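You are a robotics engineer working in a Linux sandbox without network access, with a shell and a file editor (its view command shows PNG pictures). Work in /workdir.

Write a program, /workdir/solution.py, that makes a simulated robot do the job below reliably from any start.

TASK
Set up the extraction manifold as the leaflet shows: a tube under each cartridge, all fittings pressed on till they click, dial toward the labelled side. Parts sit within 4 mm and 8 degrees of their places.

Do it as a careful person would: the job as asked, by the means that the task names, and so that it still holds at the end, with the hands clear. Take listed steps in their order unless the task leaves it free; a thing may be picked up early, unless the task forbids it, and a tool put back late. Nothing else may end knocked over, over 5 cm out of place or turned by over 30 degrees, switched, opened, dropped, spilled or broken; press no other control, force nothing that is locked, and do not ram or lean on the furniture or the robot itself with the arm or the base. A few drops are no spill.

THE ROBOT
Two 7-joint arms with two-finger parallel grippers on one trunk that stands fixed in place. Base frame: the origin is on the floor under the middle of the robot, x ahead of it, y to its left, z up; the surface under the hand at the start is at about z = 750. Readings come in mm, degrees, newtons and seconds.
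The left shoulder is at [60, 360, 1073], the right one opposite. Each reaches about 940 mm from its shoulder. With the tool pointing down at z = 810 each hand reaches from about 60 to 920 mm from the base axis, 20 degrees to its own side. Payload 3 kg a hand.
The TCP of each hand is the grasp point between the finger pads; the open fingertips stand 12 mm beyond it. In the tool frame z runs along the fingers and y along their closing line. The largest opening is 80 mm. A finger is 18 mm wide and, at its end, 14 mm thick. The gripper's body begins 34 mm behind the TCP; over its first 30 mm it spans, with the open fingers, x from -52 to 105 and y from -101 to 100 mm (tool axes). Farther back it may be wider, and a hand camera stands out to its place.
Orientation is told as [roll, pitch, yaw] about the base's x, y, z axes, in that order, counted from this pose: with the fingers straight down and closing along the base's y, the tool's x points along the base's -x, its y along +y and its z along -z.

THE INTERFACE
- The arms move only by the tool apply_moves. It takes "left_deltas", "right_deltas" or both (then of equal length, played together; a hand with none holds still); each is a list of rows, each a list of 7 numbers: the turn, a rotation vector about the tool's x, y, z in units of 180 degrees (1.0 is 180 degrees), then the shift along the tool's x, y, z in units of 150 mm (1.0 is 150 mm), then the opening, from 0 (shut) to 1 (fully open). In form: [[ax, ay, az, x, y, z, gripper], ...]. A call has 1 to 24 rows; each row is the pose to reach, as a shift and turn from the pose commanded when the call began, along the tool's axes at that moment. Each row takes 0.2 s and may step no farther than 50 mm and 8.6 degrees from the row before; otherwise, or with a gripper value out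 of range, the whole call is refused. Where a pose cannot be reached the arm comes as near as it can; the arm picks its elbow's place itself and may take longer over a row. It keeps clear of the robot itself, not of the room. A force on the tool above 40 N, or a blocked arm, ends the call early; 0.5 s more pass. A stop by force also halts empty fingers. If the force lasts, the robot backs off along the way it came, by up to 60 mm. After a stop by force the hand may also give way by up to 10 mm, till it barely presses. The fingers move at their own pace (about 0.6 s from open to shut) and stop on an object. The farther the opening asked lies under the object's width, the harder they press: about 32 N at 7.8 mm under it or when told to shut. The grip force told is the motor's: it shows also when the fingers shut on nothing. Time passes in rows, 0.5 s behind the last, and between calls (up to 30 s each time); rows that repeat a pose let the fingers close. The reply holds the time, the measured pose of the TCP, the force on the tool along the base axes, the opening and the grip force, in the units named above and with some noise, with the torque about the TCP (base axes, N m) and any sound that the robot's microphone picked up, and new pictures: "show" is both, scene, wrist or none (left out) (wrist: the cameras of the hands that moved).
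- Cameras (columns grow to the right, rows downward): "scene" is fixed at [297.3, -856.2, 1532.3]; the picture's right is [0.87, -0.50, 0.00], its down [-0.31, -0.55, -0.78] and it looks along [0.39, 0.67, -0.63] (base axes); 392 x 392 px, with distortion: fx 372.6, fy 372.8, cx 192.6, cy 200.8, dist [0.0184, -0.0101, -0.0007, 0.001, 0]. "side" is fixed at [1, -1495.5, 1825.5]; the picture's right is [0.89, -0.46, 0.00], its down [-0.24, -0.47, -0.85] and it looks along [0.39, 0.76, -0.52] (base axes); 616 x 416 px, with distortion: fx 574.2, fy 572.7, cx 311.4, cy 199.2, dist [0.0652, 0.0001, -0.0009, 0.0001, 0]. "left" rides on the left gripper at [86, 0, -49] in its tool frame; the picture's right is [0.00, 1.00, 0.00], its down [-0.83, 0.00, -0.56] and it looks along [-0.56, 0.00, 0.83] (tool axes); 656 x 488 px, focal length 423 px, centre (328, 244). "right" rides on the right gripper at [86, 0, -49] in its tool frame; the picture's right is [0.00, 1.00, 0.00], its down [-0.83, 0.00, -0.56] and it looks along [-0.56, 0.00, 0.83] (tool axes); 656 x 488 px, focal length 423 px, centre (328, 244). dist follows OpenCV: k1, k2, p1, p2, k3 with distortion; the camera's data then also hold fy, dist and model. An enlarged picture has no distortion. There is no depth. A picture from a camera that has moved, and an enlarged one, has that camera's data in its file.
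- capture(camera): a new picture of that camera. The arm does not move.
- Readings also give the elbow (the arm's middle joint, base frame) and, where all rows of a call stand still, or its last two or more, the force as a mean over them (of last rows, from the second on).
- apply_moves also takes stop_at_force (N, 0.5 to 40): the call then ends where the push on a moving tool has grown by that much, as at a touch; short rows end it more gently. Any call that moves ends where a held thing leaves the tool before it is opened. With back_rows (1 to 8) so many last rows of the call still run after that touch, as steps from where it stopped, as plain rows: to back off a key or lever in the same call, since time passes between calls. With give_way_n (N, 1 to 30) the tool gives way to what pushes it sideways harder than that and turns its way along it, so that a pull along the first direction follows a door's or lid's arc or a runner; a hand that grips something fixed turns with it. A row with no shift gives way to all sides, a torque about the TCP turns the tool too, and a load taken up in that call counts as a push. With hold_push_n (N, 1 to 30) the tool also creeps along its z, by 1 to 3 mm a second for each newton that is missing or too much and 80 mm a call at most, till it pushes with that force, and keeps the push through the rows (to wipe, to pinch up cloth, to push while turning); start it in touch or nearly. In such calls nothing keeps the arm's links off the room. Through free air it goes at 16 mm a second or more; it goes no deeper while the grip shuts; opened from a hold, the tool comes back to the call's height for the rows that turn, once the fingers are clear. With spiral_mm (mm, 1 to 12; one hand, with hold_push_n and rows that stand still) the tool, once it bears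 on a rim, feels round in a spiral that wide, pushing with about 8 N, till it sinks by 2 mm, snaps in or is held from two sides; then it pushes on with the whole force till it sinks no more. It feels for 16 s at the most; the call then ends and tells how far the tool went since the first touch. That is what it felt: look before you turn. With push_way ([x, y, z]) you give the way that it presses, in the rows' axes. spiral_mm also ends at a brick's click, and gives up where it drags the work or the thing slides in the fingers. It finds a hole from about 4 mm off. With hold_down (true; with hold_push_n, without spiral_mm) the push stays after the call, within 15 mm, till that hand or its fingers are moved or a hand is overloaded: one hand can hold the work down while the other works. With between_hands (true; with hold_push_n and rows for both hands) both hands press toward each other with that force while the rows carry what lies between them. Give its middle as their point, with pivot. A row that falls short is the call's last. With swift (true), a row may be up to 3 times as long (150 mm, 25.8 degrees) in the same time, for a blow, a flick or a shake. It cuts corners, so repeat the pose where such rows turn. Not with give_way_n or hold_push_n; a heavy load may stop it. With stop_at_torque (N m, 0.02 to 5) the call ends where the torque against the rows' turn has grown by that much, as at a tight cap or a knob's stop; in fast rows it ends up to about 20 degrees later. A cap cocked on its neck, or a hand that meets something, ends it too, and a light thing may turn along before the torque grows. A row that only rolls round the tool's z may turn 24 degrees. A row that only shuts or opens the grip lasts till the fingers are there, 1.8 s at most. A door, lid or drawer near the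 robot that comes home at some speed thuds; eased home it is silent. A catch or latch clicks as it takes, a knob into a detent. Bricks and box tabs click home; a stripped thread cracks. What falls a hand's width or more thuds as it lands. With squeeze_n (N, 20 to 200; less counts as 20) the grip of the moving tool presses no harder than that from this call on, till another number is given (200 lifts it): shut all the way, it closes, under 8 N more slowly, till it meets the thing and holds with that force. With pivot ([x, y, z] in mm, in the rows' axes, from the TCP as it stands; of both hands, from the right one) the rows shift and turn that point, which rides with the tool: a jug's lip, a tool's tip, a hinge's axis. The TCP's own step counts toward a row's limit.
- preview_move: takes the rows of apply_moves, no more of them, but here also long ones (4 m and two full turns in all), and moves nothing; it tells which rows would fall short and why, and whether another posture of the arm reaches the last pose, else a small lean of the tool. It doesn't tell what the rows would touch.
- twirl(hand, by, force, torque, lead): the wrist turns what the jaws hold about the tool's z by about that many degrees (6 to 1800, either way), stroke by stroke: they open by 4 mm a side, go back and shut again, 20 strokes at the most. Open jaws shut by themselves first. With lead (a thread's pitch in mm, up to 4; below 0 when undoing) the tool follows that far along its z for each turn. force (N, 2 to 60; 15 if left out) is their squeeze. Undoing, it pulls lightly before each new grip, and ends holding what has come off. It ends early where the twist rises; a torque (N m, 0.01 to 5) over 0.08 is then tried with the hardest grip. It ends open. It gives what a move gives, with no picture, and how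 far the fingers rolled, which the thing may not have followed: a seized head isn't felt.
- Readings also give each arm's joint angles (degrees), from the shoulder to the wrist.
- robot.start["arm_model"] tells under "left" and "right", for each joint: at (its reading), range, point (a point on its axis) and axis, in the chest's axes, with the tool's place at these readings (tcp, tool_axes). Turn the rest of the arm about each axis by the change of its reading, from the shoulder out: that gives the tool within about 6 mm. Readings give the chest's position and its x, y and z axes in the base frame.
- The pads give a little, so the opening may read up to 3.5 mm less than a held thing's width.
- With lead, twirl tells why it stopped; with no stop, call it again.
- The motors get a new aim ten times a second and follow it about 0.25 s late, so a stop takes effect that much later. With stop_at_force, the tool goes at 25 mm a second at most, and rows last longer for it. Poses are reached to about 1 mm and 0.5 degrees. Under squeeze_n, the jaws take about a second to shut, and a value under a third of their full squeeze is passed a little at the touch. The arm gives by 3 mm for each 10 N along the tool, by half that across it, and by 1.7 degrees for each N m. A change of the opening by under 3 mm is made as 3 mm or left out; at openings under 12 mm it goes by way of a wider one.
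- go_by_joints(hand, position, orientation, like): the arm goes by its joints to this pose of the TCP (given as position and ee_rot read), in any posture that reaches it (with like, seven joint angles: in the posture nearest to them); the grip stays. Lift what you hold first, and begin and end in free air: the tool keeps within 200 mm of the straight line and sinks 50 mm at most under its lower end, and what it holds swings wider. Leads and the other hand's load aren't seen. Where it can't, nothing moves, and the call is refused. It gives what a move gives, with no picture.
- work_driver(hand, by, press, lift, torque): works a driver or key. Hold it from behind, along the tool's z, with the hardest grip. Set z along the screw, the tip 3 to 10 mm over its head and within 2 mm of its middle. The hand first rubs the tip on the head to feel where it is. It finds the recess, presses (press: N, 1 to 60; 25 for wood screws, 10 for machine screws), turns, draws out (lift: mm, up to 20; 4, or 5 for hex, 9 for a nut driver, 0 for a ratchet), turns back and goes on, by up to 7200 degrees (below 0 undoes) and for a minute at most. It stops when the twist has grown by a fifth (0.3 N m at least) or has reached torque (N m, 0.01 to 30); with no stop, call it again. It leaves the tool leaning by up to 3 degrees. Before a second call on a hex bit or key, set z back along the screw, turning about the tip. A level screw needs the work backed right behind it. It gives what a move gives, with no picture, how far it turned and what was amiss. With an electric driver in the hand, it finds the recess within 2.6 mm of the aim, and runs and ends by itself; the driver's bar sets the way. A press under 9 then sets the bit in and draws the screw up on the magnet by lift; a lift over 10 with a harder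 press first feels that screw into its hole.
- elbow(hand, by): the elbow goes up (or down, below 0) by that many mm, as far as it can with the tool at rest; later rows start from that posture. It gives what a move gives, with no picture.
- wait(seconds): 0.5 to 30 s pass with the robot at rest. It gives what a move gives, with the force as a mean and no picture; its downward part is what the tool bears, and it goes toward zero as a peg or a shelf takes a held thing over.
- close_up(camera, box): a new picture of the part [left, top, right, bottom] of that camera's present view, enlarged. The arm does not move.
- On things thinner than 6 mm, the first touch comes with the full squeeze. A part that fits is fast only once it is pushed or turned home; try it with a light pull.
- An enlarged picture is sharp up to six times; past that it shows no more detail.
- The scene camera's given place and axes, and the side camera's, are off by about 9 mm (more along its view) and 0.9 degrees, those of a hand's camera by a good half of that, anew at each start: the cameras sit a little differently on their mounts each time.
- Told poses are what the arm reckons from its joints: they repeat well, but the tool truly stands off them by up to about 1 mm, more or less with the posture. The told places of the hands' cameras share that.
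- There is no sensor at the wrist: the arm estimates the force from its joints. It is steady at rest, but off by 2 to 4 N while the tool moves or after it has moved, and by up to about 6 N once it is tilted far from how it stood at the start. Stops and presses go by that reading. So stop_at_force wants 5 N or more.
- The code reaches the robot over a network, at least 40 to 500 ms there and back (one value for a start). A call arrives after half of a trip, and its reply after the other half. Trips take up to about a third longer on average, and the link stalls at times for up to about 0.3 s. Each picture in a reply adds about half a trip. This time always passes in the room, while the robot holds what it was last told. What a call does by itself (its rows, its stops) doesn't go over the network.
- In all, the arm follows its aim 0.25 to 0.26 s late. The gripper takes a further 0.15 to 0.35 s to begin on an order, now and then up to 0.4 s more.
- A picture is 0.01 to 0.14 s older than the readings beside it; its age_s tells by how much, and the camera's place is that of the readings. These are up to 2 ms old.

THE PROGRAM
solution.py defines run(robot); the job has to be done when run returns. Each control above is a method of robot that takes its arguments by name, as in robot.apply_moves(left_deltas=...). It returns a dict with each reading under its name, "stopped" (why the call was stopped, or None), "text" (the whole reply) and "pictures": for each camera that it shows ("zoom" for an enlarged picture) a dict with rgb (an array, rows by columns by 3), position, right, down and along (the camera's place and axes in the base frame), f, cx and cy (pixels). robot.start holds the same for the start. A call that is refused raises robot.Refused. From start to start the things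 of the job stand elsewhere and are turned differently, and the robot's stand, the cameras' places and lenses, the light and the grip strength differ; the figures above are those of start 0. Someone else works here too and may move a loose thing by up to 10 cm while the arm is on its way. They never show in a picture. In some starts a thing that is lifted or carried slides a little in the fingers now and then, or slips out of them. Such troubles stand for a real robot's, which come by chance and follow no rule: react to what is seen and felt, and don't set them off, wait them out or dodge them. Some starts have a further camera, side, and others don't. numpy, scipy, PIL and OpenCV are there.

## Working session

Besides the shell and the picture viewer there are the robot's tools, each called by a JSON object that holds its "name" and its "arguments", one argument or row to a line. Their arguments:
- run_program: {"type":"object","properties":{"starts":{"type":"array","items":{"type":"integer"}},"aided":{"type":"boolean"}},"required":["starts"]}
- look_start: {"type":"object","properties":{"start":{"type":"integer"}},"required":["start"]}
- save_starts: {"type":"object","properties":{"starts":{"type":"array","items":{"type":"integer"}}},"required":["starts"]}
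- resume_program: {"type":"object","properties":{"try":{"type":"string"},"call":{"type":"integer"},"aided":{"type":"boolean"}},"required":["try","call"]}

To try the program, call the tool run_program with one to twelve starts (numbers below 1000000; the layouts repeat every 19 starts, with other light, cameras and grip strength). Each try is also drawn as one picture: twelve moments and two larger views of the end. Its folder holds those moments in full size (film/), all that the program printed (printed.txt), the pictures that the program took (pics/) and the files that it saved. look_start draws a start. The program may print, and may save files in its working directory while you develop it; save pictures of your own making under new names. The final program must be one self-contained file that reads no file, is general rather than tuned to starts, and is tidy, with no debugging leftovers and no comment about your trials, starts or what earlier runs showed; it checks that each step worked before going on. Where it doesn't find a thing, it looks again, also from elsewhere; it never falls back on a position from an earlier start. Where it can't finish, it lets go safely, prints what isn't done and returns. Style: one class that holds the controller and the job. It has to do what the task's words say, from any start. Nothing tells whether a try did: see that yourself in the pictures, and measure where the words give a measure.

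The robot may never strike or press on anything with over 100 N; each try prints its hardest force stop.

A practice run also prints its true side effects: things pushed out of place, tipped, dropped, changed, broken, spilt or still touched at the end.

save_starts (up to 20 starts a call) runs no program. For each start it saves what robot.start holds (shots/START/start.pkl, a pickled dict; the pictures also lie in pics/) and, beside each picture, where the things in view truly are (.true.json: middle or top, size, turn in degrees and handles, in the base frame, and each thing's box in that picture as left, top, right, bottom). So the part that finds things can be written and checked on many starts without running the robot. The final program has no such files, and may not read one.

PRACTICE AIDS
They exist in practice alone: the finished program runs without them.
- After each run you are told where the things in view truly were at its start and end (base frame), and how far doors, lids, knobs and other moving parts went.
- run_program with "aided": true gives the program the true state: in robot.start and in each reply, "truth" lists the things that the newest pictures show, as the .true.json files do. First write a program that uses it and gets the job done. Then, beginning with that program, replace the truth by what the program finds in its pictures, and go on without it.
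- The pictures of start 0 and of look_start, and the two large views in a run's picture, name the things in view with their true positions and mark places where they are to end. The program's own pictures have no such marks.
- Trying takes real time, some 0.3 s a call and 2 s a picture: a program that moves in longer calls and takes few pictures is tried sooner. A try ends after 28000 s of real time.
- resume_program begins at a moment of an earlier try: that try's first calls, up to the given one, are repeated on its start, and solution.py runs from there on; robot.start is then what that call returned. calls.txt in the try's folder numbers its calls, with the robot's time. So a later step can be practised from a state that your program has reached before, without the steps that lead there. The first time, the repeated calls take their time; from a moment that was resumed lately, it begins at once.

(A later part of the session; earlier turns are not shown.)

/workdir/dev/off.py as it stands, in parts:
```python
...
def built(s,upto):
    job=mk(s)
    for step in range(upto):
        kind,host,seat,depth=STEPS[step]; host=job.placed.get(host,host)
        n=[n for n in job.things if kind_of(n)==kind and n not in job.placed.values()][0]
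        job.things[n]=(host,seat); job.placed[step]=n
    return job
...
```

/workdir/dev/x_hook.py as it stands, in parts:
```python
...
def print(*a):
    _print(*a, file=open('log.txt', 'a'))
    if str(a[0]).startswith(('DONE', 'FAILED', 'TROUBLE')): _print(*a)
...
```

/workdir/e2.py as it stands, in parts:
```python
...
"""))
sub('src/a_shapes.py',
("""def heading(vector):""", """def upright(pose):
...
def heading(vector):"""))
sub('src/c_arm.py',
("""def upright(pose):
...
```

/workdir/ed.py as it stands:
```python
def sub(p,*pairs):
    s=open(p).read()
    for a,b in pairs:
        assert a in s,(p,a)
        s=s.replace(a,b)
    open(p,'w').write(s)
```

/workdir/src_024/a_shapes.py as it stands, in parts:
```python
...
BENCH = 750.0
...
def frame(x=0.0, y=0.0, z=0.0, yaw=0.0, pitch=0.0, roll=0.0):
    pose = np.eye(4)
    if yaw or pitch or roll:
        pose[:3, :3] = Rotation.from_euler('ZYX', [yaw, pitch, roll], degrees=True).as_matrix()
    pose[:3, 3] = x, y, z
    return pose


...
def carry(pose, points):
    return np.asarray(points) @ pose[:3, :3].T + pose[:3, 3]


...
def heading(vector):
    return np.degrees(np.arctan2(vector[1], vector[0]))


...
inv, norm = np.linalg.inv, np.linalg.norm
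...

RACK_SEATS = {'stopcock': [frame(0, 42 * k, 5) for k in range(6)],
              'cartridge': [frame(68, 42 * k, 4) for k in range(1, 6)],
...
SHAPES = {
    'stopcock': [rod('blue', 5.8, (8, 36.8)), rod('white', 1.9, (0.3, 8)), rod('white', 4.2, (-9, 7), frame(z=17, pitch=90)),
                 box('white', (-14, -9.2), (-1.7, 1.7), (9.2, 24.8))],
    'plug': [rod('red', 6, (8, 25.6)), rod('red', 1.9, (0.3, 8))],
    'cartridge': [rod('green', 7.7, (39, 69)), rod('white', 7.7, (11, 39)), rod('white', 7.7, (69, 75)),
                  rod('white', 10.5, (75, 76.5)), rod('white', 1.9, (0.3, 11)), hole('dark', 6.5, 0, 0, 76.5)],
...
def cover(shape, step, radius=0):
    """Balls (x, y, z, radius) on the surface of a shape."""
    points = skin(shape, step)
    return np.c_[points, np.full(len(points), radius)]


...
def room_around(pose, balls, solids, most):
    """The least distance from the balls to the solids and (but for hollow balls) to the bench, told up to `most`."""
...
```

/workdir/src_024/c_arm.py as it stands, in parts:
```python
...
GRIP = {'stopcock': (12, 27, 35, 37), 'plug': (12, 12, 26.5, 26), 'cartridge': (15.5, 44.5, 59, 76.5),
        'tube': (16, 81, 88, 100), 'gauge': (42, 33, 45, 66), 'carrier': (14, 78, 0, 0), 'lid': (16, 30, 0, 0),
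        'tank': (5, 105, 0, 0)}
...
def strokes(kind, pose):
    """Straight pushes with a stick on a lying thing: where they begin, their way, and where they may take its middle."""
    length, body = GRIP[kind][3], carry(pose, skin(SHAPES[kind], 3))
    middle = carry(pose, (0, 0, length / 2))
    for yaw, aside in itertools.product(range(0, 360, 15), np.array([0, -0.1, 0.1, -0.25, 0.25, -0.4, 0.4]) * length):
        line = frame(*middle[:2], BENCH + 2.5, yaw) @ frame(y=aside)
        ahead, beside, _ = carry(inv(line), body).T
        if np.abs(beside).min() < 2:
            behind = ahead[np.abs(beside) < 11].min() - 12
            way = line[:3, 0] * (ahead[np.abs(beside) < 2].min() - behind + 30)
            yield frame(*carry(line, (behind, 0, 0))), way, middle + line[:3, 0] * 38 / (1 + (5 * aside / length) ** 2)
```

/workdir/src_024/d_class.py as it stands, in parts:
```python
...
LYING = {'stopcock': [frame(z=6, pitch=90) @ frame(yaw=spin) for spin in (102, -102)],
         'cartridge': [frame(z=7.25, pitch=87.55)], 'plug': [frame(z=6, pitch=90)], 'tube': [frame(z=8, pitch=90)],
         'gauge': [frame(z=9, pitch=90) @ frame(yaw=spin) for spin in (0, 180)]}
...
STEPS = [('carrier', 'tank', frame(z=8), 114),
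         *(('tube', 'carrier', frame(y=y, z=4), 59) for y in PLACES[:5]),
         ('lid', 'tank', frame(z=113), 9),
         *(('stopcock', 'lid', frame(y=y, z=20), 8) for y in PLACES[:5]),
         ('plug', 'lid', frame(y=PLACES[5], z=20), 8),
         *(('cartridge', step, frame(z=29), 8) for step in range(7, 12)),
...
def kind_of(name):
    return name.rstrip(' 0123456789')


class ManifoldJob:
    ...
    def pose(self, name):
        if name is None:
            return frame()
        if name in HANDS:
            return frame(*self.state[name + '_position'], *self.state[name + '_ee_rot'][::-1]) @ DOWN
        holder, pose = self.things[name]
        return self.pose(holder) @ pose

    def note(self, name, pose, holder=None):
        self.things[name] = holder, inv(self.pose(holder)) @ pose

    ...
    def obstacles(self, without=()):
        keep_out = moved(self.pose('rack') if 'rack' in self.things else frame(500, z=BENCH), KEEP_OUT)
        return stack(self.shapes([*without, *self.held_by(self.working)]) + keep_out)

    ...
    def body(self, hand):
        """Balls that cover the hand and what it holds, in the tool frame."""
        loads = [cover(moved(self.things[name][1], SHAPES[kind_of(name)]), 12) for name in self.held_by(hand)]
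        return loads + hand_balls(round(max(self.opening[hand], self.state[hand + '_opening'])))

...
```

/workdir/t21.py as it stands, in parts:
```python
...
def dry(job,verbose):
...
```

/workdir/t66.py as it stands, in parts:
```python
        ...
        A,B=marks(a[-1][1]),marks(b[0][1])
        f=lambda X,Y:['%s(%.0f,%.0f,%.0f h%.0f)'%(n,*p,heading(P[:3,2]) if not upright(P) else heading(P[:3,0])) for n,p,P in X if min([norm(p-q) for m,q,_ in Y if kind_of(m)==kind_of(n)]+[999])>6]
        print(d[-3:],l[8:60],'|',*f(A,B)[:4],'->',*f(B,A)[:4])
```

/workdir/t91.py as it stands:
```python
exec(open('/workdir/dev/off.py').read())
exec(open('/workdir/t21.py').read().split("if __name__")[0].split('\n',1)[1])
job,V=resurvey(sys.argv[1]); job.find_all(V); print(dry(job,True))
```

```bash
cd /workdir; cat dev/x_hook.py; cat t21.py
```

```text
# ================= development hook
import sys, pickle, base64, zlib, time, traceback
from PIL import Image
np.set_printoptions(suppress=True, precision=1, linewidth=200)
DEV = SimpleNamespace(calls=0, pics=0, job=None, move=0, quiet=False, skip=False, troubles=0, most=10, watch=0, truth='')
_print = print
def print(*a):
    _print(*a, file=open('log.txt', 'a'))
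    if str(a[0]).startswith(('DONE', 'FAILED', 'TROUBLE')): _print(*a)
def _tl(T):
    y, p, r = Rotation.from_matrix((T @ DOWN)[:3, :3]).as_euler('ZYX', degrees=True)
    return '%.0f/%.0f' % (y, p) + ('r%.0f' % r if abs(r) > 3 else '')
class Spy:
    def __init__(self, robot):
        self.robot, self.start, self.Refused = robot, robot.start, robot.Refused
    def __getattr__(self, what):
        def call(**kw):
            try: r = getattr(self.robot, what)(**kw)
            except self.Refused as e:
                print('      refused', what, str(e)[:100], np.array(kw.get('like', 0))); raise
            DEV.calls += 1
            if what in ('capture', 'close_up', 'preview_move'): return r
            hand = kw.get('hand') or ('left' if 'left_deltas' in kw else 'right')
            opts = {k: v for k, v in kw.items() if 'deltas' not in k and k not in ('hand', 'position', 'orientation', 'like')}
            extra = {k: v for k, v in r.items() if not k.startswith(('left', 'right', 'chest', 'stopped')) and k not in ('pictures', 'text', 'time_s', 'stopped', 'truth')}
            if DEV.watch and what == 'go_by_joints' or DEV.watch > 1:
                Image.fromarray(self.robot.close_up(camera='scene', box=[96, 96, 330, 330])['pictures']['zoom']['rgb']).save('w%03d.jpg' % DEV.calls)
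            if what == 'go_by_joints': print('      joints', np.array(r[hand + '_joint angles']), 'asked', np.array(kw['like']))
            if abs(r[hand + '_ft_force'][2]) > 3.9: extra['T'] = r[hand + '_torque']
            print('   #%d t%.0f %s %s n%d %s p%s F%s o%.1f g%.0f %s %s' % (DEV.calls, r['time_s'], hand[0], what[:5], len(kw.get(hand + '_deltas', ())), opts or '', np.array(r[hand + '_position']),
                  np.array(r[hand + '_ft_force']), r[hand + '_opening'], r[hand + '_grip_force'], (r['stopped'] or '').replace('the force on the tool changed by as much as was asked', 'FORCE').replace('; the commanded pose is now the measured one', '')[:150], extra or ''))
            if DEV.truth:
                t = self.robot.capture(camera='scene')['truth']
                print('      truth', [(e['name'][-9:], *np.round(e['centre'], 1).tolist()) for e in (t['things'] if isinstance(t, dict) else t) if DEV.truth in e['name']])
            if 'hold_push_n' in kw or 'click' in r['text'] or 'thud' in r['text']: print('TEXT', repr([l for l in r['text'].split('\n') if not l.startswith(('left', 'right', 'chest', 'time_s'))]))
            return r
        return call
_fit = fit
def fit(kind, pose, views, others, slack, reaches=(4, 2, 1.2, 1.2), axes=None):
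    p, sc = _fit(kind, pose, views, others, slack, reaches, axes)
    record(kind, pose, p, sc, views, others, slack, reaches, axes)
    return p, sc
def record(kind, pose, p, sc, views, others, slack, reaches=(4, 2, 1.2, 1.2), axes=None):
    if hasattr(views[-1], 'fits') and not DEV.quiet:
        views = views[-1:]
        views[0].fits.append(dict(kind=kind, before=pose, pose=p, score=sc, others=others, slack=slack, reaches=reaches, axes=axes))
        print('  fit v%d %s %.2f d%s r%s' % (views[0].number, kind, sc, p[:3, 3] - pose[:3, 3], untwist(p @ inv(pose))[3:]))
        pickle.dump({k: v for k, v in vars(views[0]).items() if k not in ('image', 'rgb')}, open('v%03d.pkl' % views[0].number, 'wb'))
_best_fit = best_fit
def best_fit(kind, poses, *how):
    DEV.quiet = True
    p, sc = _best_fit(kind, poses, *how)
    DEV.quiet = False
    record(kind, poses[0], p, sc, *how)
    return p, sc
def report(self, trouble):
    print('TROUBLE step %d call %d' % (len(self.placed), DEV.calls), str(trouble)[:110])
    DEV.troubles += 1
    if DEV.troubles > DEV.most: raise KeyboardInterrupt('too many')
ManifoldJob.report = report
_survey = ManifoldJob.survey
def survey(self):
    if DEV.skip: return
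    _survey(self)
    print('  found', {k: sum(kind_of(n) == k for n in self.things) for k in [*NEEDED, *STANDING]})
ManifoldJob.survey = survey
_free = ManifoldJob.free_hand
def free_hand(self):
    if not DEV.skip: _free(self)
ManifoldJob.free_hand = free_hand
_overview = ManifoldJob.overview
def overview(self):
    views = _overview(self)
    if self.surveys:
        pickle.dump(({h: [SimpleNamespace(**{k: x for k, x in vars(v).items() if k != 'image'}) for v in views[h]] for h in HANDS},
                     {k: v for k, v in vars(self).items() if k not in ('robot', 'state')}, {k: v for k, v in self.state.items() if k != 'pictures'}), open('survey%04d.pkl' % DEV.calls, 'wb'))
    return views
ManifoldJob.overview = overview
_look = ManifoldJob.look
def look(self, hand, points=None):
    v = _look(self, hand, points)
    if points is not None:
        v.fits, v.number, v.white, v.tool = [], DEV.calls, self.white[hand], self.pose(hand)
        Image.fromarray(v.rgb).save('v%03d.jpg' % v.number, quality=95, subsampling=0)
    return v
ManifoldJob.look = look
_plan = ManifoldJob.plan
def plan(self, step):
    DEV.skip = False
    st = {k: v for k, v in vars(self).items() if k not in ('robot', 'state')}
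    pickle.dump((DEV.calls, st), open('state%04d.pkl' % DEV.calls, 'wb'))
    m = _plan(self, step)
    print('MOVE call %d t%.0f step %d: %s %s %s>%s to %s %s cost %.1f %s' % (DEV.calls, self.state['time_s'], len(self.placed), m.name, m.hand, _tl(self.pose(m.name) @ m.grip.take),
          _tl(self.pose(m.host) @ m.seat @ m.grip.held), m.host, m.seat[:3, 3], m.cost, m.way if m.way.any() else ''))
    return m
ManifoldJob.plan = plan
def run(robot):
    job = DEV.job = ManifoldJob(Spy(robot)) if not RESUME else ManifoldJob.__new__(ManifoldJob)
    try:
        if RESUME:
            DEV.calls, st = pickle.loads(zlib.decompress(base64.b64decode(RESUME)))
            vars(job).update(st, robot=Spy(robot), state=robot.start)
            DEV.skip = True
        job.build()
        job.finish()
        print('DONE' if len(job.placed) == len(STEPS) else 'FAILED gave up step %d' % len(job.placed), 't%.0f' % job.state['time_s'])
    except BaseException as e:
        print('FAILED step', len(job.placed), repr(e)[:200], '' if isinstance(e, KeyboardInterrupt) else traceback.format_exc().splitlines()[-6:-1])
exec(open('/workdir/dev/off.py').read())
def tl(T):
    y,p,r=Rotation.from_matrix((T@DOWN)[:3,:3]).as_euler('ZYX',degrees=True); return '%.0f/%.0f'%(y,p)+('r%.0f'%r if abs(r)>8 else '')
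def dry(job,verbose):
    out=[]; rng=np.random.default_rng(0)
    while len(job.placed)<len(STEPS) and len(out)<70:
        step=len(job.placed)
        kind,host,seat,depth=STEPS[step]
        host=job.placed.get(host,host)
        try: m=job.plan((kind,host,seat,depth))
        except RuntimeError as e:
            if job.held_by(job.working): out.append('FAIL held '+str(e)); break
            left=[n for n in job.things if kind_of(n)==kind and n not in job.placed.values()]
            out.append('FAIL '+str(e)+' '+show(inv(job.pose('rack'))@job.pose(left[0]))[:42])
            job.things[left[0]]=(host,seat); job.placed[step]=left[0]; continue
        a=job.pose(m.name)@m.grip.take; b=job.pose(m.host)@m.seat@m.grip.held; job.working=m.hand; tag=''
        if m.way.any():
            n=m.act.args[0]; job.things[m.name]=(m.hand,inv(m.grip.held)); job.spent.append(b)
            y,p,r=Rotation.from_matrix((b@DOWN)[:3,:3]).as_euler('ZYX',degrees=True)
            job.state=dict(job.state); job.state[m.hand+'_position']=raised(b,100)[:3,3]; job.state[m.hand+'_ee_rot']=[r,p,y]; job.state[m.hand+'_opening']=m.grip.width-1
            p=job.pose(n); o=min(strokes(kind_of(n),p),key=lambda e:norm(e[0][:3,3]-(job.pose('rack')@m.seat)[:3,3])+norm(e[1]-m.way))[2]
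            job.note(n,frame(*(o-carry(p,(0,0,GRIP[kind_of(n)][3]/2)))[:2])@p); tag=' PUSH %s %.0f,%.0f'%(n[:2],*m.way[:2])
        elif m.name=='tank': tag=' DRAW %.0f'%gap(job.pose('tank'),job.pose('rack')@m.seat)[0]; job.note('tank',job.pose('rack')@m.seat); job.drawn=True
        elif not m.depth: job.note(m.name,job.pose('rack')@m.seat)
        else: job.things[m.name]=(m.host,m.seat)
        fin=m.host!='rack'
        if fin: job.placed[step]=m.name
        out.append('%s%s %s %s>%s%s %.1f%s'%(m.name[:2],m.name[-1] if m.name[-1].isdigit() else '',m.hand[0].upper(),tl(a),tl(b),'' if fin else ' @%.0f,%.0f'%tuple(m.seat[:2,3]),m.cost,tag))
    return len(out),' | '.join(out if verbose else [o for o in out if any(k in o for k in('FAIL','PUSH','DRAW','ga1')) or float(o.split()[-1])>4])
if __name__=='__main__':
  for s in map(int,sys.argv[1:]):
    job=ManifoldJob(SimpleNamespace(start=pickle.load(open(f'dev/sv{s}.pkl','rb'))[1])); job.things=pickle.load(open(f'dev/th{s}.pkl','rb'))
    t0=time.time(); r=dry(job,len(sys.argv)<3)
    print(s,'rack %.0f,%.0f'%tuple(job.pose('rack')[:2,3]),'t %.0f'%(time.time()-t0),*r,flush=True)
```

```bash
cd /workdir; export OMP_NUM_THREADS=1; python - <<'P'
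from ed import sub
sub('src/c_arm.py',
("""    middle = carry(pose, (0, 0, length / 2))
    for yaw""","""    middle = carry(pose, (0, 0, length / 2))
    level = BENCH + max(height for height in (0, *SHELVES) if not height or BENCH + height < body[:, 2].min() + 5)
    for yaw"""),
("frame(*middle[:2], BENCH + 2.5, yaw)","frame(*middle[:2], level + 2.5, yaw)"))
sub('src/a_shapes.py',
("""RACK_SEATS = {'stopcock'""","""SHELVES = (13, 33.5, 44)  # the heights of the rack's steps
RACK_SEATS = {'stopcock'"""))
P
python t91.py runs/024_start130/survey0374.pkl
cat > m1.py <<'P'
# Monte Carlo: a slipped thing on / near the rack; can the planner get it?
exec(open('/workdir/dev/off.py').read())
exec(open('/workdir/t21.py').read().split("if __name__")[0].split('\n',1)[1].replace("while len(job.placed)<len(STEPS) and len(out)<70","while len(job.placed)<=job.upto and len(out)<14"))
def case(seed):
    rng=np.random.default_rng(seed); s=int(rng.integers(19))
    step=int(rng.choice([1,2,3,4,5,7,8,9,10,11,12,13,14,15,16,17,18])); kind=STEPS[step][0]
    job=built(s,step)
    # lying things of earlier-handled kinds stay where they are; the slipped thing is the last of its kind
    names=[n for n in job.things if kind_of(n)==kind and n not in job.placed.values()]
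    last=max(k for k,st in enumerate(STEPS) if st[0]==kind)
    job=built(s,last); name=[n for n in job.things if kind_of(n)==kind and n not in job.placed.values()][0]
    rack=job.pose('rack'); solids=job.obstacles([name]); body=cover(SHAPES[kind],4,-1)
    hole=RACK_SEATS[kind][rng.integers(len(RACK_SEATS[kind]))][:2,3]
    for _ in range(500):
        x,y=hole+rng.normal(0,35,2)
        level=0 if not(-27<x<170 and -19.5<y<231) else 13 if x<33 else 33.5 if x<98 else 44
        st=LYING[kind][rng.integers(len(LYING[kind]))]
        p=frame(yaw=rng.uniform(0,360))@st; p[:2,3]-=carry(p,(0,0,GRIP[kind][3]/2))[:2]
        p=rack@frame(x,y,level+0.4)@p
        if x<210 and room_around(p,body,solids,3)>0: break
    else: return None
    job.note(name,p); job.upto=last
    job.drawn=True
    t0=time.time(); n,txt=dry(job,True)
    return seed,s,kind,'%.0f,%.0f,%.0f h%.0f'%(x,y,level,heading((inv(rack)@p)[:3,2])),n,'FAIL' if 'FAIL' in txt or n>=14 else 'ok','t%.0f'%(time.time()-t0),txt if len(sys.argv)<3 else ''
if __name__=='__main__':
    for seed in (range(int(sys.argv[1]),int(sys.argv[2])) if len(sys.argv)>2 else [int(sys.argv[1])]):
        print(*(case(seed) or ['none']),flush=True)
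P
(timeout 500 python m1.py 0 40 > o1.txt 2>&1 &  timeout 500 python m1.py 100 140 > o2.txt 2>&1; wait); cat o1.txt o2.txt | sort -k3,3 -k7,7 | cut -c1-100
```

```text
(16, 'ca3 R 45/-0>105/-0 @20,211 15.2 PUSH st -12,-45 | ca3 R 105/-0>105/-0 @20,180 13.1 PUSH st -23,-40 | ca3 R 105/-0>45/0 @68,126 1.5 | st2 R 112/40>82/40 @-77,157 3.1 | st2 L -98/51>-3/-39 @0,42 1.8 | st2 R 15/0>120/0 0.4 | pl1 R 0/-0>60/-0 0.5 | ca1 R 135/0>61/0 0.1 | ca2 R 90/0>74/0 0.1 | ca4 L -168/51>-15/-36 @68,42 1.6 | ca4 R 135/-0>76/-0 0.3 | ca5 R -114/-0>66/-0 @-58,4 1.7 | ca5 L -114/51>-15/-37 @68,42 1.4 | ca5 R 135/-0>47/0 0.3 | ca3 R 45/0>75/-0 0.1 | ga1 R -4/15r-16>-4/15r-16 1.7')
124 16 cartridge 76,143,34 h93 1 FAIL t2 
17 14 cartridge 49,-2,34 h77 1 FAIL t2 
100 14 cartridge 105,67,44 h-32 3 ok t3 
104 13 cartridge 46,84,34 h135 2 ok t2 
107 2 cartridge 66,272,0 h177 2 ok t2 
108 0 cartridge 138,168,44 h86 2 ok t1 
110 11 cartridge 111,167,44 h86 2 ok t1 
114 3 cartridge 59,187,34 h58 2 ok t1 
115 11 cartridge 43,116,34 h0 3 ok t4 
117 2 cartridge 50,106,34 h141 2 ok t2 
118 7 cartridge 49,182,34 h154 2 ok t2 
120 6 cartridge 35,69,34 h134 2 ok t2 
122 16 cartridge 69,78,34 h-64 3 ok t3 
123 0 cartridge 113,133,44 h63 3 ok t4 
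125 8 cartridge 61,27,34 h36 3 ok t3 
128 13 cartridge 39,188,34 h29 2 ok t1 
13 17 cartridge 102,212,44 h28 3 ok t4 
137 9 cartridge 46,84,34 h168 2 ok t2 
14 2 cartridge 112,169,44 h-102 2 ok t2 
15 17 cartridge 50,186,34 h124 2 ok t1 
21 5 cartridge 5,143,13 h-133 2 ok t2 
23 0 cartridge 66,45,34 h-125 3 ok t3 
27 0 cartridge 102,46,44 h-25 3 ok t4 
28 12 cartridge 100,84,44 h-18 3 ok t4 
31 10 cartridge 109,93,44 h-147 3 ok t3 
37 3 cartridge 102,207,44 h47 3 ok t3 
5 12 cartridge 75,-19,34 h141 2 ok t2 
9 8 cartridge 52,225,34 h-29 3 ok t3 
10 14 gauge 139,32,44 h-57 3 FAIL t13 
101 5 gauge 63,23,34 h106 1 FAIL t1 
119 8 gauge 197,-27,0 h-88 1 FAIL t1 
134 14 gauge 133,17,44 h109 2 FAIL t12 
106 10 gauge 146,19,44 h117 2 ok t1 
133 9 gauge 134,17,44 h38 3 ok t2 
4 13 gauge 128,60,44 h-141 2 ok t1 
0 16 plug 22,130,13 h-67 1 FAIL t1 
105 5 plug 70,208,34 h143 2 ok t1 
121 5 plug 9,46,13 h-146 2 ok t1 
131 8 plug -21,27,13 h29 3 ok t3 
7 17 plug -10,137,13 h108 3 ok t3 
1 8 stopcock 12,122,13 h112 4 ok t3 
103 10 stopcock 23,-42,0 h-51 6 ok t8 
109 10 stopcock 0,-2,13 h-144 2 ok t1 
129 10 stopcock -12,33,13 h-81 3 ok t2 
130 13 stopcock -0,65,13 h-86 3 ok t2 
135 9 stopcock -6,165,13 h80 3 ok t2 
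138 12 stopcock -48,130,0 h-49 5 ok t6 
139 8 stopcock -9,135,13 h-18 3 ok t3 
16 10 stopcock 36,204,34 h-136 3 ok t3 
18 16 stopcock 99,10,44 h-95 7 ok t7 
19 11 stopcock 15,62,13 h112 5 ok t6 
22 14 stopcock -46,104,0 h165 2 ok t1 
24 7 stopcock -8,189,13 h-65 3 ok t3 
26 16 stopcock 40,181,34 h-67 3 ok t3 
33 16 stopcock 35,81,34 h73 3 ok t2 
35 1 stopcock 40,194,34 h35 3 ok t2 
38 4 stopcock 44,74,34 h-171 2 ok t1 
39 18 stopcock 6,12,13 h-151 2 ok t1 
6 8 stopcock -89,121,0 h-117 2 ok t1 
8 13 stopcock -48,30,0 h-47 5 ok t6 
12 11 tube 131,245,0 h1 9 FAIL t17 
102 8 tube 168,88,44 h-113 3 ok t2 
11 2 tube 116,188,44 h47 3 ok t3 
111 9 tube 139,145,44 h-84 3 ok t3 
112 3 tube 114,176,44 h28 3 ok t2 
113 5 tube 132,90,44 h165 3 ok t2 
116 4 tube 168,67,44 h-177 3 ok t2 
126 5 tube 111,123,44 h44 3 ok t2 
127 9 tube 150,151,44 h114 2 ok t1 
132 16 tube 138,86,44 h82 3 ok t3 
136 18 tube 183,223,0 h-59 5 ok t6 
2 15 tube 144,23,44 h-158 3 ok t2 
20 16 tube 139,62,44 h26 3 ok t3 
25 9 tube 116,194,44 h149 2 ok t2 
29 17 tube 129,120,44 h47 3 ok t3 
3 15 tube 104,158,44 h141 2 ok t1 
30 2 tube 100,161,44 h-78 3 ok t3 
32 16 tube 146,256,0 h-31 3 ok t2 
34 1 tube 127,44,44 h-36 3 ok t2 
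36 7 tube 125,118,44 h-114 3 ok t2 
```

```bash
cd /workdir; export OMP_NUM_THREADS=1; for s in 124 17 10 101 119 134 0 12; do python m1.py $s | cut -c1-700; done
```

```text
124 16 cartridge 76,143,34 h93 1 FAIL t2 FAIL no cartridge can be reached   78.1  104.7   41.1 lean  87.5 to   92.6 
17 14 cartridge 49,-2,34 h77 1 FAIL t2 FAIL no cartridge can be reached   40.8  -39.4   41.2 lean  87.5 to   77.4 
10 14 gauge 139,32,44 h-57 3 FAIL t13 ga1 L -57/-20>-117/-20 @-74,11 1.4 | ga1 L -117/51>-90/-39 @134,2 0.4 | FAIL no gauge can be reached  134.3    2.0   34.0 lean   0.0 to  -18.0 
101 5 gauge 63,23,34 h106 1 FAIL t1 FAIL no gauge can be reached   72.2   -8.6   42.9 lean  90.0 to  106.0 
119 8 gauge 197,-27,0 h-88 1 FAIL t1 FAIL no gauge can be reached  195.7    5.8    9.4 lean  90.0 to  -87.6 
134 14 gauge 133,17,44 h109 2 FAIL t12 ga1 L 109/51>-90/-39 @134,2 1.1 | FAIL no gauge can be reached  134.3    2.0   34.0 lean   0.0 to  -18.0 
0 16 plug 22,130,13 h-67 1 FAIL t1 FAIL no plug can be reached   17.4  141.7   19.4 lean  90.0 to  -67.2 
12 11 tube 131,245,0 h1 9 FAIL t17 ca3 L -45/-0>-15/0 @192,245 24.9 PUSH tu -42,0 | ca3 L -15/0>-45/-0 @154,245 19.1 PUSH tu -42,0 | ca3 L -45/-0>-45/0 @68,126 1.5 | st1 L -133/51>-3/-39 @0,0 1.5 | ca4 L 56/20>-64/19 @-56,42 3.1 | ca3 L -45/0>-75/-0 @114,261 15.4 PUSH tu -50,-13 | ca3 L -75/-0>-45/0 @68,126 1.5 | ca4 R 116/51>-30/-37 @68,168 2.6 | FAIL no tube can be reached  -32.2  234.3    8.4 lean  90.0 to    1.0 
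```

```bash
cd /workdir; cat t97.py t98.py t96.py; ls runs/024_start131/survey*; ls runs/024_start131/pics | head -14
```

```text
exec(open('/workdir/dev/off.py').read())
def one(tag,job,V):
    o=[]
    for k,h in enumerate(HANDS):
        W=V[k::2]; m=job.mount[h]
        for v in W: v.pose=v.told@m
        matches=speckle_matches(W,5,0.7)
        def misses(e):
            for v in W: v.pose=v.told@twist(e)
            return np.concatenate([(at_height(a,p[:,0],BENCH)-at_height(b,p[:,1],BENCH))[:,:2].ravel() for a,b,p in matches])
        r=least_squares(misses,untwist(m),loss='soft_l1',f_scale=0.5)
        o.append('%s %5.1f %5.1f %5.1f d %4.1f %4.1f %4.1f n%4d'%(h[0],*untwist(m)[:3],*(r.x-untwist(m))[:3],len(r.fun)/2))
    print('%4s'%tag,*o,sep=' | ',flush=True)
if sys.argv[1]=='a':
    for s in range(19): one(s,*load(s))
else:
    for d in sorted(glob.glob('runs/019_*')+glob.glob('runs/02[0-4]_*')):
        f=sorted(glob.glob(d+'/survey0*.pkl'))
        if f: one(d.split('start')[1],*resurvey(f[0]))
exec(open('/workdir/dev/off.py').read())
# depth error along the view from things whose height is known
for d in sys.argv[1:]:
    log=open('runs/'+d+'/log.txt').read().split('\n'); hand={}; h='r'
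    for l in log:
        m=re.match(r'   #(\d+) t\d+ (.)',l)
        if m: h=m[2]
        m=re.match(r'  fit v(\d+)',l)
        if m: hand[int(m[1])]=h
    res=collections.defaultdict(list)
    for f in sorted(glob.glob('runs/'+d+'/v*.pkl')):
        F=pickle.load(open(f,'rb')); n=F['number']; F=F['fits'][-1]
        if F['kind'] in ('lid','rack','carrier') and F['score']>0.4 and len(res[hand[n],F['kind']])<6 and F['pose'][2,3]<870:
            v=getv(d,n); p,sc=fit(F['kind'],F['pose'],[v],F['others'],np.array([8,8,8,.05,.05,1]),(5,4,3,2,1.2,1.2))
            z0={'rack':750,'lid':863 if F['pose'][2,3]>800 else 754,'carrier':758 if abs(F['pose'][2,3]-758)<2 else 754}[F['kind']]
            res[hand[n],F['kind']].append((p[2,3]-z0)/v.pose[2,2])
    print(d,{'%s %s'%k:' '.join('%.1f'%a for a in x) for k,x in res.items()})
exec(open('/workdir/dev/off.py').read())
ims=[]
for f,k in ((sys.argv[1],1),(sys.argv[1],0),(sys.argv[2],1)):
    job,V=resurvey(f); h=HANDS[k]; W=V[k::2]; m=job.mount[h]
    im=np.clip(np.mean([v.rgb for v in W],0)*1.4,0,255).astype(np.uint8); sc=2
    im=cv2.resize(im,None,fx=sc,fy=sc,interpolation=cv2.INTER_CUBIC)
    pts,pix,nrm=pad_edges(W,m); oh=SimpleNamespace(pose=CAMERA@m,focal=W[0].focal,centre=W[0].centre)
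    for u in project(oh,pts): cv2.circle(im,tuple(np.round(((u+.5)*sc-.5)*8).astype(int).tolist()),10,(255,0,255),-1,cv2.LINE_AA,3)
    ims.append(im[::-1,::-1][:300])
    # speckle only
    matches=speckle_matches(W,5,0.7)
    def misses(e):
        for v in W: v.pose=v.told@twist(e); v.focal=422.9*(1+e[6]/100) if len(e)>6 else 422.9
        return np.concatenate([(at_height(a,p[:,0],BENCH)-at_height(b,p[:,1],BENCH))[:,:2].ravel() for a,b,p in matches])
    for n in (6,7):
        r=least_squares(misses,np.r_[untwist(m),0][:n],loss='soft_l1',f_scale=0.5); print(h,untwist(m),r.x,'med %.2f'%np.median(np.abs(r.fun)))
sheet(ims,1)
runs/024_start131/survey0089.pkl
runs/024_start131/survey0141.pkl
runs/024_start131/survey0193.pkl
000_left.json
000_left.png
000_right.json
000_right.png
000_scene.json
000_scene.png
000_side.json
000_side.png
002_left.json
002_left.png
003_right.json
003_right.png
005_left.json
005_left.png
```

```bash
cd /workdir; export OMP_NUM_THREADS=1; python t98.py runs/024_start131/survey0089.pkl runs/024_start130/survey0374.pkl; python - <<'P'
import json
for h in ('left','right'):
    print(open(f'/workdir/runs/024_start131/pics/000_{h}.json').read()[:900])
P
```

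```text
{"position": [375.1, 247.7, 1134.2], "right": [0.0024, 1.0, 0.0012], "down": [0.8264, -0.0027, 0.563], "along": [0.563, -0.0003, -0.8264], "f": 422.9, "cx": 328.0, "cy": 244.0, "age_s": 0.072}
{"position": [427.9, -199.7, 1184.4], "right": [0.0008, 1.0, 0.001], "down": [0.8265, -0.0012, 0.5629], "along": [0.5629, 0.0004, -0.8265], "f": 422.9, "cx": 328.0, "cy": 244.0, "age_s": 0.096}Traceback (most recent call last):
  File "/workdir/t98.py", line 4, in <module>
    log=open('runs/'+d+'/log.txt').read().split('\n'); hand={}; h='r'
        ~~~~^^^^^^^^^^^^^^^^^^^^^^
FileNotFoundError: [Errno 2] No such file or directory: 'runs/runs/024_start131/survey0089.pkl/log.txt'
```

View /workdir/v.png

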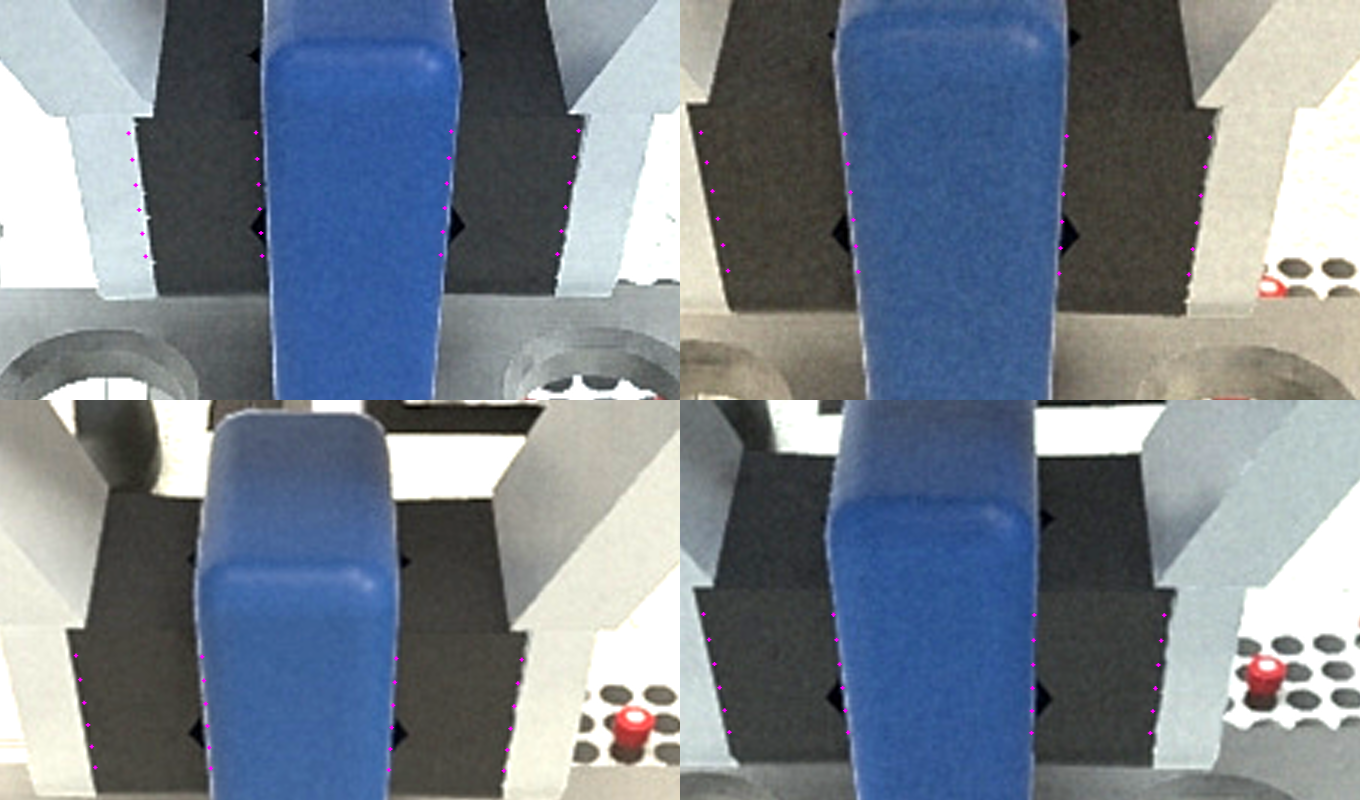

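```bash
cd /workdir; export OMP_NUM_THREADS=1; python t96.py runs/024_start131/survey0089.pkl runs/024_start130/survey0374.pkl
```

```text
right [  2.62  -4.66 -11.91   0.14   0.03   0.21] [  3.23  -4.86 -15.88   0.08  -0.05   0.31] med 0.16
right [  2.62  -4.66 -11.91   0.14   0.03   0.21] [  3.15  -4.94 -16.37   0.08  -0.04   0.3    0.12] med 0.16
left [-1.24 -0.67 -9.38 -0.17  0.14  0.22] [-0.97 -1.42 -9.9  -0.25  0.1   0.33] med 0.16
left [-1.24 -0.67 -9.38 -0.17  0.14  0.22] [-1.14 -1.28 -9.53 -0.23  0.12  0.29 -0.17] med 0.16
right [ 3.79 -3.6   6.44  0.18 -0.24 -0.43] [ 2.93 -3.59  8.33  0.21 -0.12 -0.6 ] med 0.15
right [ 3.79 -3.6   6.44  0.18 -0.24 -0.43] [ 2.75 -3.88  7.06  0.18 -0.09 -0.63  0.39] med 0.16
```

View /workdir/v.png

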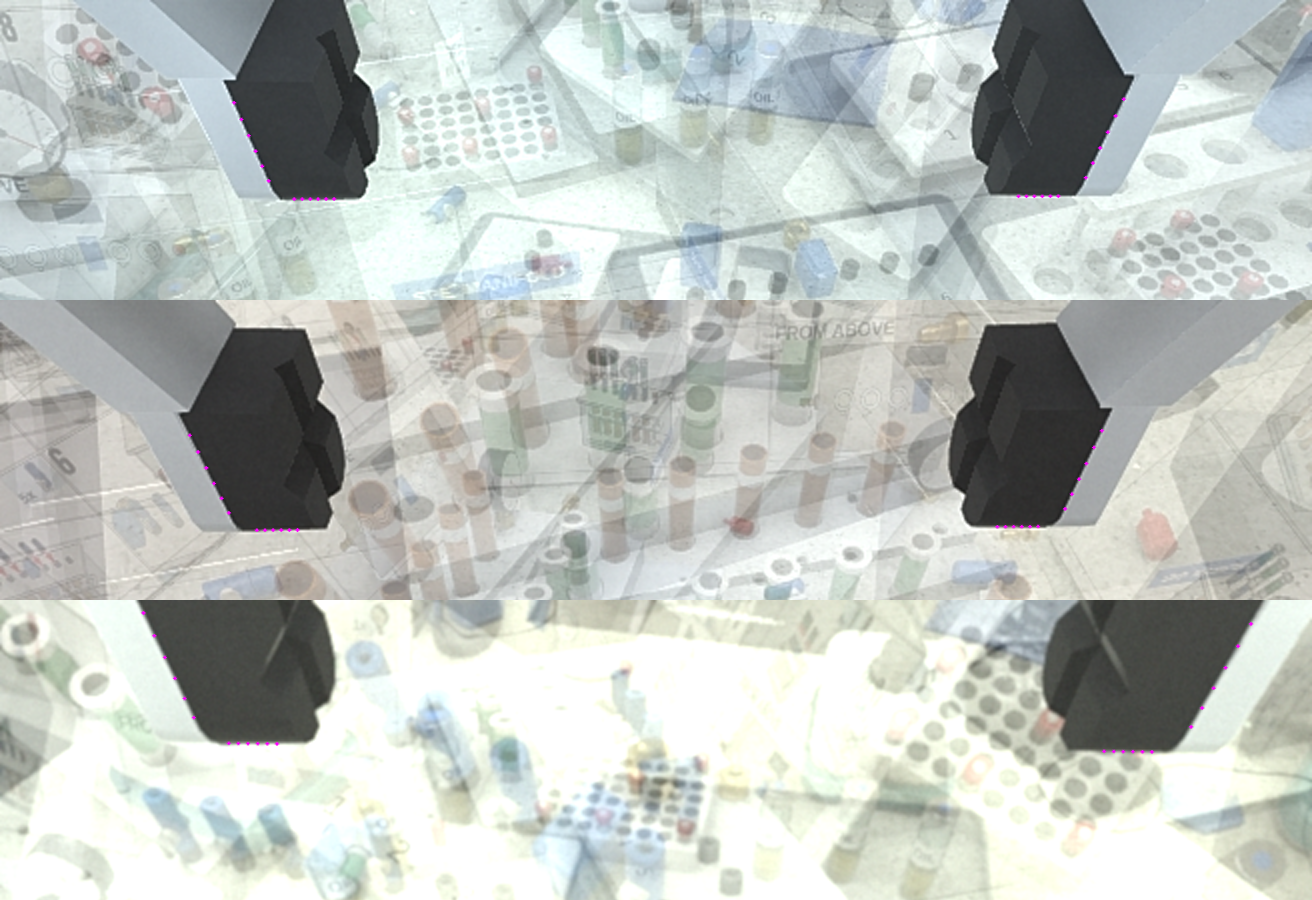

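```bash
cd /workdir; cat lg.sh; W=190 ./lg.sh 024_start131 16 78 | grep -v "joints" | cut -c1-190 | head -90
```

```text
#!/bin/bash
# lg.sh run from to : log lines between two call numbers
awk -v a=$2 -v b=$3 '{ if (match($0,/#[0-9]+/)) n=substr($0,RSTART+1,RLENGTH-1)+0; else if ($1=="MOVE") n=$3+0; if (n>=a && n<=b) print }' /workdir/runs/$1/log.txt | sed -e "s/; the commanded pose now lies on the row's line, as far along as the tool got//; s/{'swift': True}/sw/; s/'stop_at_force': /F/; s/ (right hand)//; s/ (left hand)//; s/, 'push_way': \[[^]]*\]//; s/  */ /g; s/ apply//; s/'stops so far': '[^']*',\? \?//; s/ {}//" | grep -v '^TEXT' | cut -c1-${W:-170}
 #16 t30 l n18 sw p[ 250.5 659.3 1102.4] F[ 0.8 0.6 -0.3] o80.1 g0 
 found {'tube': 5, 'cartridge': 5, 'stopcock': 5, 'plug': 1, 'gauge': 1, 'rack': 1, 'tank': 1, 'lid': 1, 'carrier': 1}
MOVE call 16 t30 step 0: cartridge 4 left -156/51>-30/-35 to rack [ 68. 168. 4.] cost 2.5 
 #17 t31 r n2 sw p[ 475.9 -279.9 1025.7] F[-1.4 0.1 -1.2] o80.1 g0 
 #18 t34 r go_by n0 p[ 249.8 -679.9 1100. ] F[ 0.1 0.9 -1.6] o80.1 g0 
 #19 t34 r n1 sw p[ 250.1 -679.7 1099.8] F[-0.4 0.9 -1.5] o80.1 g0 
 #20 t36 l n1 sw p[ 250.4 659.4 1102.4] F[-1.2 0. -0.1] o26.0 g0 
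 #21 t40 l go_by n0 p[ 530.2 -241.3 1031.1] F[-0.3 -0.5 -1.1] o26.0 g0 
 #22 t42 l n6 sw p[ 531.3 -240.3 806.5] F[ 0. 0.8 -1.8] o26.0 g0 
 fit v23 cartridge 0.87 d[-0.6 0.2 0.3] r[ 0.1 -0.3 -0.1]
 #24 t44 l n3 p[ 554.1 -229.3 785.6] F[-0.2 -0.8 -1.6] o26.0 g0 
 #25 t45 l n5 {F10} p[ 572.9 -222.1 768.7] F[-1.2 0.4 -0.5] o26.0 g0 
 #26 t47 l n1 p[ 572.7 -222.3 768.5] F[-1.8 0.4 -0.2] o14.3 g34 
 #27 t49 l n8 sw p[ 572.3 -223.3 1029.2] F[-0.5 -0.7 -3.9] o14.3 g34 
 #28 t52 l go_by n0 p[ 672. 107. 1028.6] F[-1.5 -2. 0. ] o14.3 g33 
 #29 t54 l n4 sw p[672.6 106. 887.7] F[-1.8 0.2 1. ] o14.3 g34 
 fit v30 cartridge 0.67 d[-0.6 -0.8 -0.5] r[-0.7 0.8 1.1]
 fit v30 rack 0.51 d[-0.8 -1.2 0. ] r[-0. 0. -0.]
 #31 t56 l n5 p[670.8 104.9 847.4] F[-0.9 -0.4 0.5] o14.3 g34 
 fit v32 cartridge 0.85 d[-0.2 1.3 0. ] r[ 1.3 0. -1.2]
 fit v32 rack 0.50 d[-0.8 -1.4 0. ] r[ 0. -0. -0.]
 #33 t58 l n3 p[671.4 105.9 839.1] F[-0.4 -1.6 -0.6] o14.3 g34 
 #34 t59 l n5 {F12} p[671.5 105.7 816.6] F[-1.2 0. 2.1] o14.3 g34 
 #35 t60 l n1 p[671.8 105.7 813.7] F[-0.4 0.9 0.8] o14.3 g34 
 #36 t62 l n1 p[671.8 105.8 812.4] F[-0.4 0. 1.7] o37.2 g0 
 #37 t63 l n4 p[671.8 106.3 856.7] F[-0.9 0.6 -2.2] o37.2 g0 
 fit v38 cartridge 0.90 d[-0.3 -0.8 0.1] r[-0. -0.2 0. ]
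MOVE call 38 t63 step 0: carrier right 1/0>-2/0 to tank [0. 0. 8.] cost 0.3 
 #39 t68 l n20 sw p[ 250. 658.8 1102.1] F[0.5 0.2 0.3] o37.2 g0 
 #40 t73 r n18 sw p[ 619.9 -168.3 902.4] F[-0.5 -0.1 -1.2] o24.2 g0 
 fit v41 tank 0.63 d[ 0.9 1.2 -0. ] r[-0. -0. 0.6]
 #42 t75 r n4 sw p[ 619.7 -168.3 1026.9] F[-1.6 -1.2 -3.4] o24.2 g0 
 #43 t78 r go_by n0 p[ 620. -551. 1027.3] F[-0.1 0.4 -0.2] o24.2 g0 
 #44 t80 r n4 sw p[ 620.4 -552.7 904. ] F[0. 1.2 0.5] o24.2 g0 
 fit v45 carrier 0.59 d[-0.3 -1.3 -0. ] r[ 0. 0. -0.]
 #46 t82 r n3 p[ 619.3 -552.8 869. ] F[-0.1 1.5 0.5] o24.2 g0 
 #47 t83 r n5 {F10} p[ 620.3 -553.6 844.2] F[-1.5 0.2 -0.6] o24.2 g0 
 #48 t85 r n1 p[ 620.3 -553.8 844.4] F[-1.3 0.2 -0.7] o13.8 g34 
 #49 t88 r n15 sw p[ 719.4 -240.3 980.2] F[ 0.1 -0.6 -2. ] o13.8 g34 
 fit v50 carrier 0.55 d[ 1.3 -0.2 -1. ] r[-0. -0.8 0.3]
 fit v50 carrier 0.83 d[ 3.6 -0.8 -1.3] r[-0.2 -0.3 -0.1]
 fit v50 carrier 0.79 d[-0.1 -0. 0.2] r[ 0. -0. -0.]
MOVE call 50 t88 step 0: carrier right -1/-0>-1/0 to tank [0. 0. 8.] cost 0.1 
 #51 t91 r n6 sw p[ 716.1 -241.5 984.2] F[-0.8 1.3 -1.1] o13.8 g34 
 fit v52 carrier 0.77 d[-0.2 0.3 -0.1] r[ 0.1 0.1 -0. ]
 fit v52 tank 0.34 d[ 1.5 -0. 0. ] r[-0. -0. -0.]
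 #53 t93 r n2 p[ 717. -240. 970.4] F[-0.8 0.8 -1.1] o13.8 g34 
 fit v54 carrier 0.75 d[ 0.1 -0.1 -0.3] r[-0. -0. 0.1]
 fit v54 tank 0.33 d[ 1.6 -0. 0. ] r[-0. -0. -0.]
 #55 t94 r n3 p[ 717.3 -240.2 962.2] F[-1.4 1. -1.6] o13.8 g34 
 #56 t96 r n20 {F12} p[ 717.9 -240.9 960.9] F[-0.4 1.1 -3.2] o13.8 g34 stopped in row 5: FORCE 
 #57 t97 r n1 p[ 717.9 -240.7 960.8] F[0.2 1.5 4.5] o13.8 g34 {'T': [-0.15, 0.13, -0.16]}
 #58 t98 r n1 p[ 718.2 -240.7 960.7] F[-0.7 1. 3.1] o13.8 g34 
 #59 t114 r n4 {'hold_push_n': 8, 'spiral_mm': 4} p[ 720.2 -237.9 956.5] F[-2.5 -2.2 4.2] o13.8 g34 {'the right tool went since the first touch': [2.1, 2.8, -4.2], 'T': [-0.09, 0.25, -0.09]}
 #60 t115 r n1 p[ 720.9 -237.8 956.3] F[-2.5 -2.9 2.1] o13.8 g34 
 #61 t117 r n19 {F12} p[ 723.4 -237.8 954.4] F[ 0.1 0.4 -2.8] o13.8 g34 stopped in row 5: FORCE 
 #62 t118 r n1 p[ 724. -237.8 953.9] F[-0.1 0.2 4.9] o13.8 g34 {'T': [-0.1, 0.26, -0.06]}
 #63 t119 r n1 p[ 724.1 -237.8 953.9] F[-0.5 0.2 3.7] o13.8 g34 
 #64 t136 r n4 {'hold_push_n': 8, 'spiral_mm': 4} p[ 723.7 -234.4 951.4] F[-0.4 -0.2 5.5] o13.8 g34 {'the right tool went since the first touch': [-0.4, 3.6, -2.5], 'T': [-0.03, 0.13, -0.03]
 #65 t136 r n1 p[ 724. -234. 951.3] F[-0.7 -0.3 3.8] o13.8 g34 
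 #66 t138 r n18 {F12} p[ 726.7 -233.9 947.4] F[-1.3 1. -3.4] o13.8 g34 stopped in row 5: FORCE 
 #67 t139 r n1 p[ 727. -233.7 944.5] F[-0.8 0.3 -2.1] o13.8 g34 
 #68 t140 r n2 p[ 717.1 -241.1 980.3] F[-1.2 1.2 -4.9] o13.8 g34 {'T': [-0.12, -0.16, -0.04]}
TROUBLE step 0 call 68 the carrier does not go in
 #69 t141 r n1 p[ 717.3 -240.6 980.7] F[-0.9 1.1 -4. ] o13.8 g34 {'T': [-0.12, -0.08, -0.01]}
 #70 t144 r n12 sw p[ 620. -553.8 954.7] F[-1.1 0.2 -2.1] o13.8 g34 
 #71 t150 r n21 {F6} p[ 621.1 -553.1 851.1] F[-0.7 0.8 -1.5] o13.8 g34 stopped in row 20: FORCE 
 #72 t151 r n1 p[ 621.1 -553.1 851.1] F[-0.8 1.1 -1.2] o36.9 g0 
 #73 t152 r n4 p[ 620.3 -553.1 896.6] F[-0.9 0.2 -0.5] o36.9 g0 
 #74 t156 r n15 sw p[ 248.9 -680.7 1097.8] F[-0.3 -0.2 -0.9] o36.9 g0 
 #75 t159 l n9 sw p[ 457.5 182.5 1130.2] F[-0.1 1. 0.4] o80.1 g0 
 #78 t161 l n5 sw p[ 539.9 361.8 1091.2] F[-1.2 0.3 -1.3] o80.1 g0 
```

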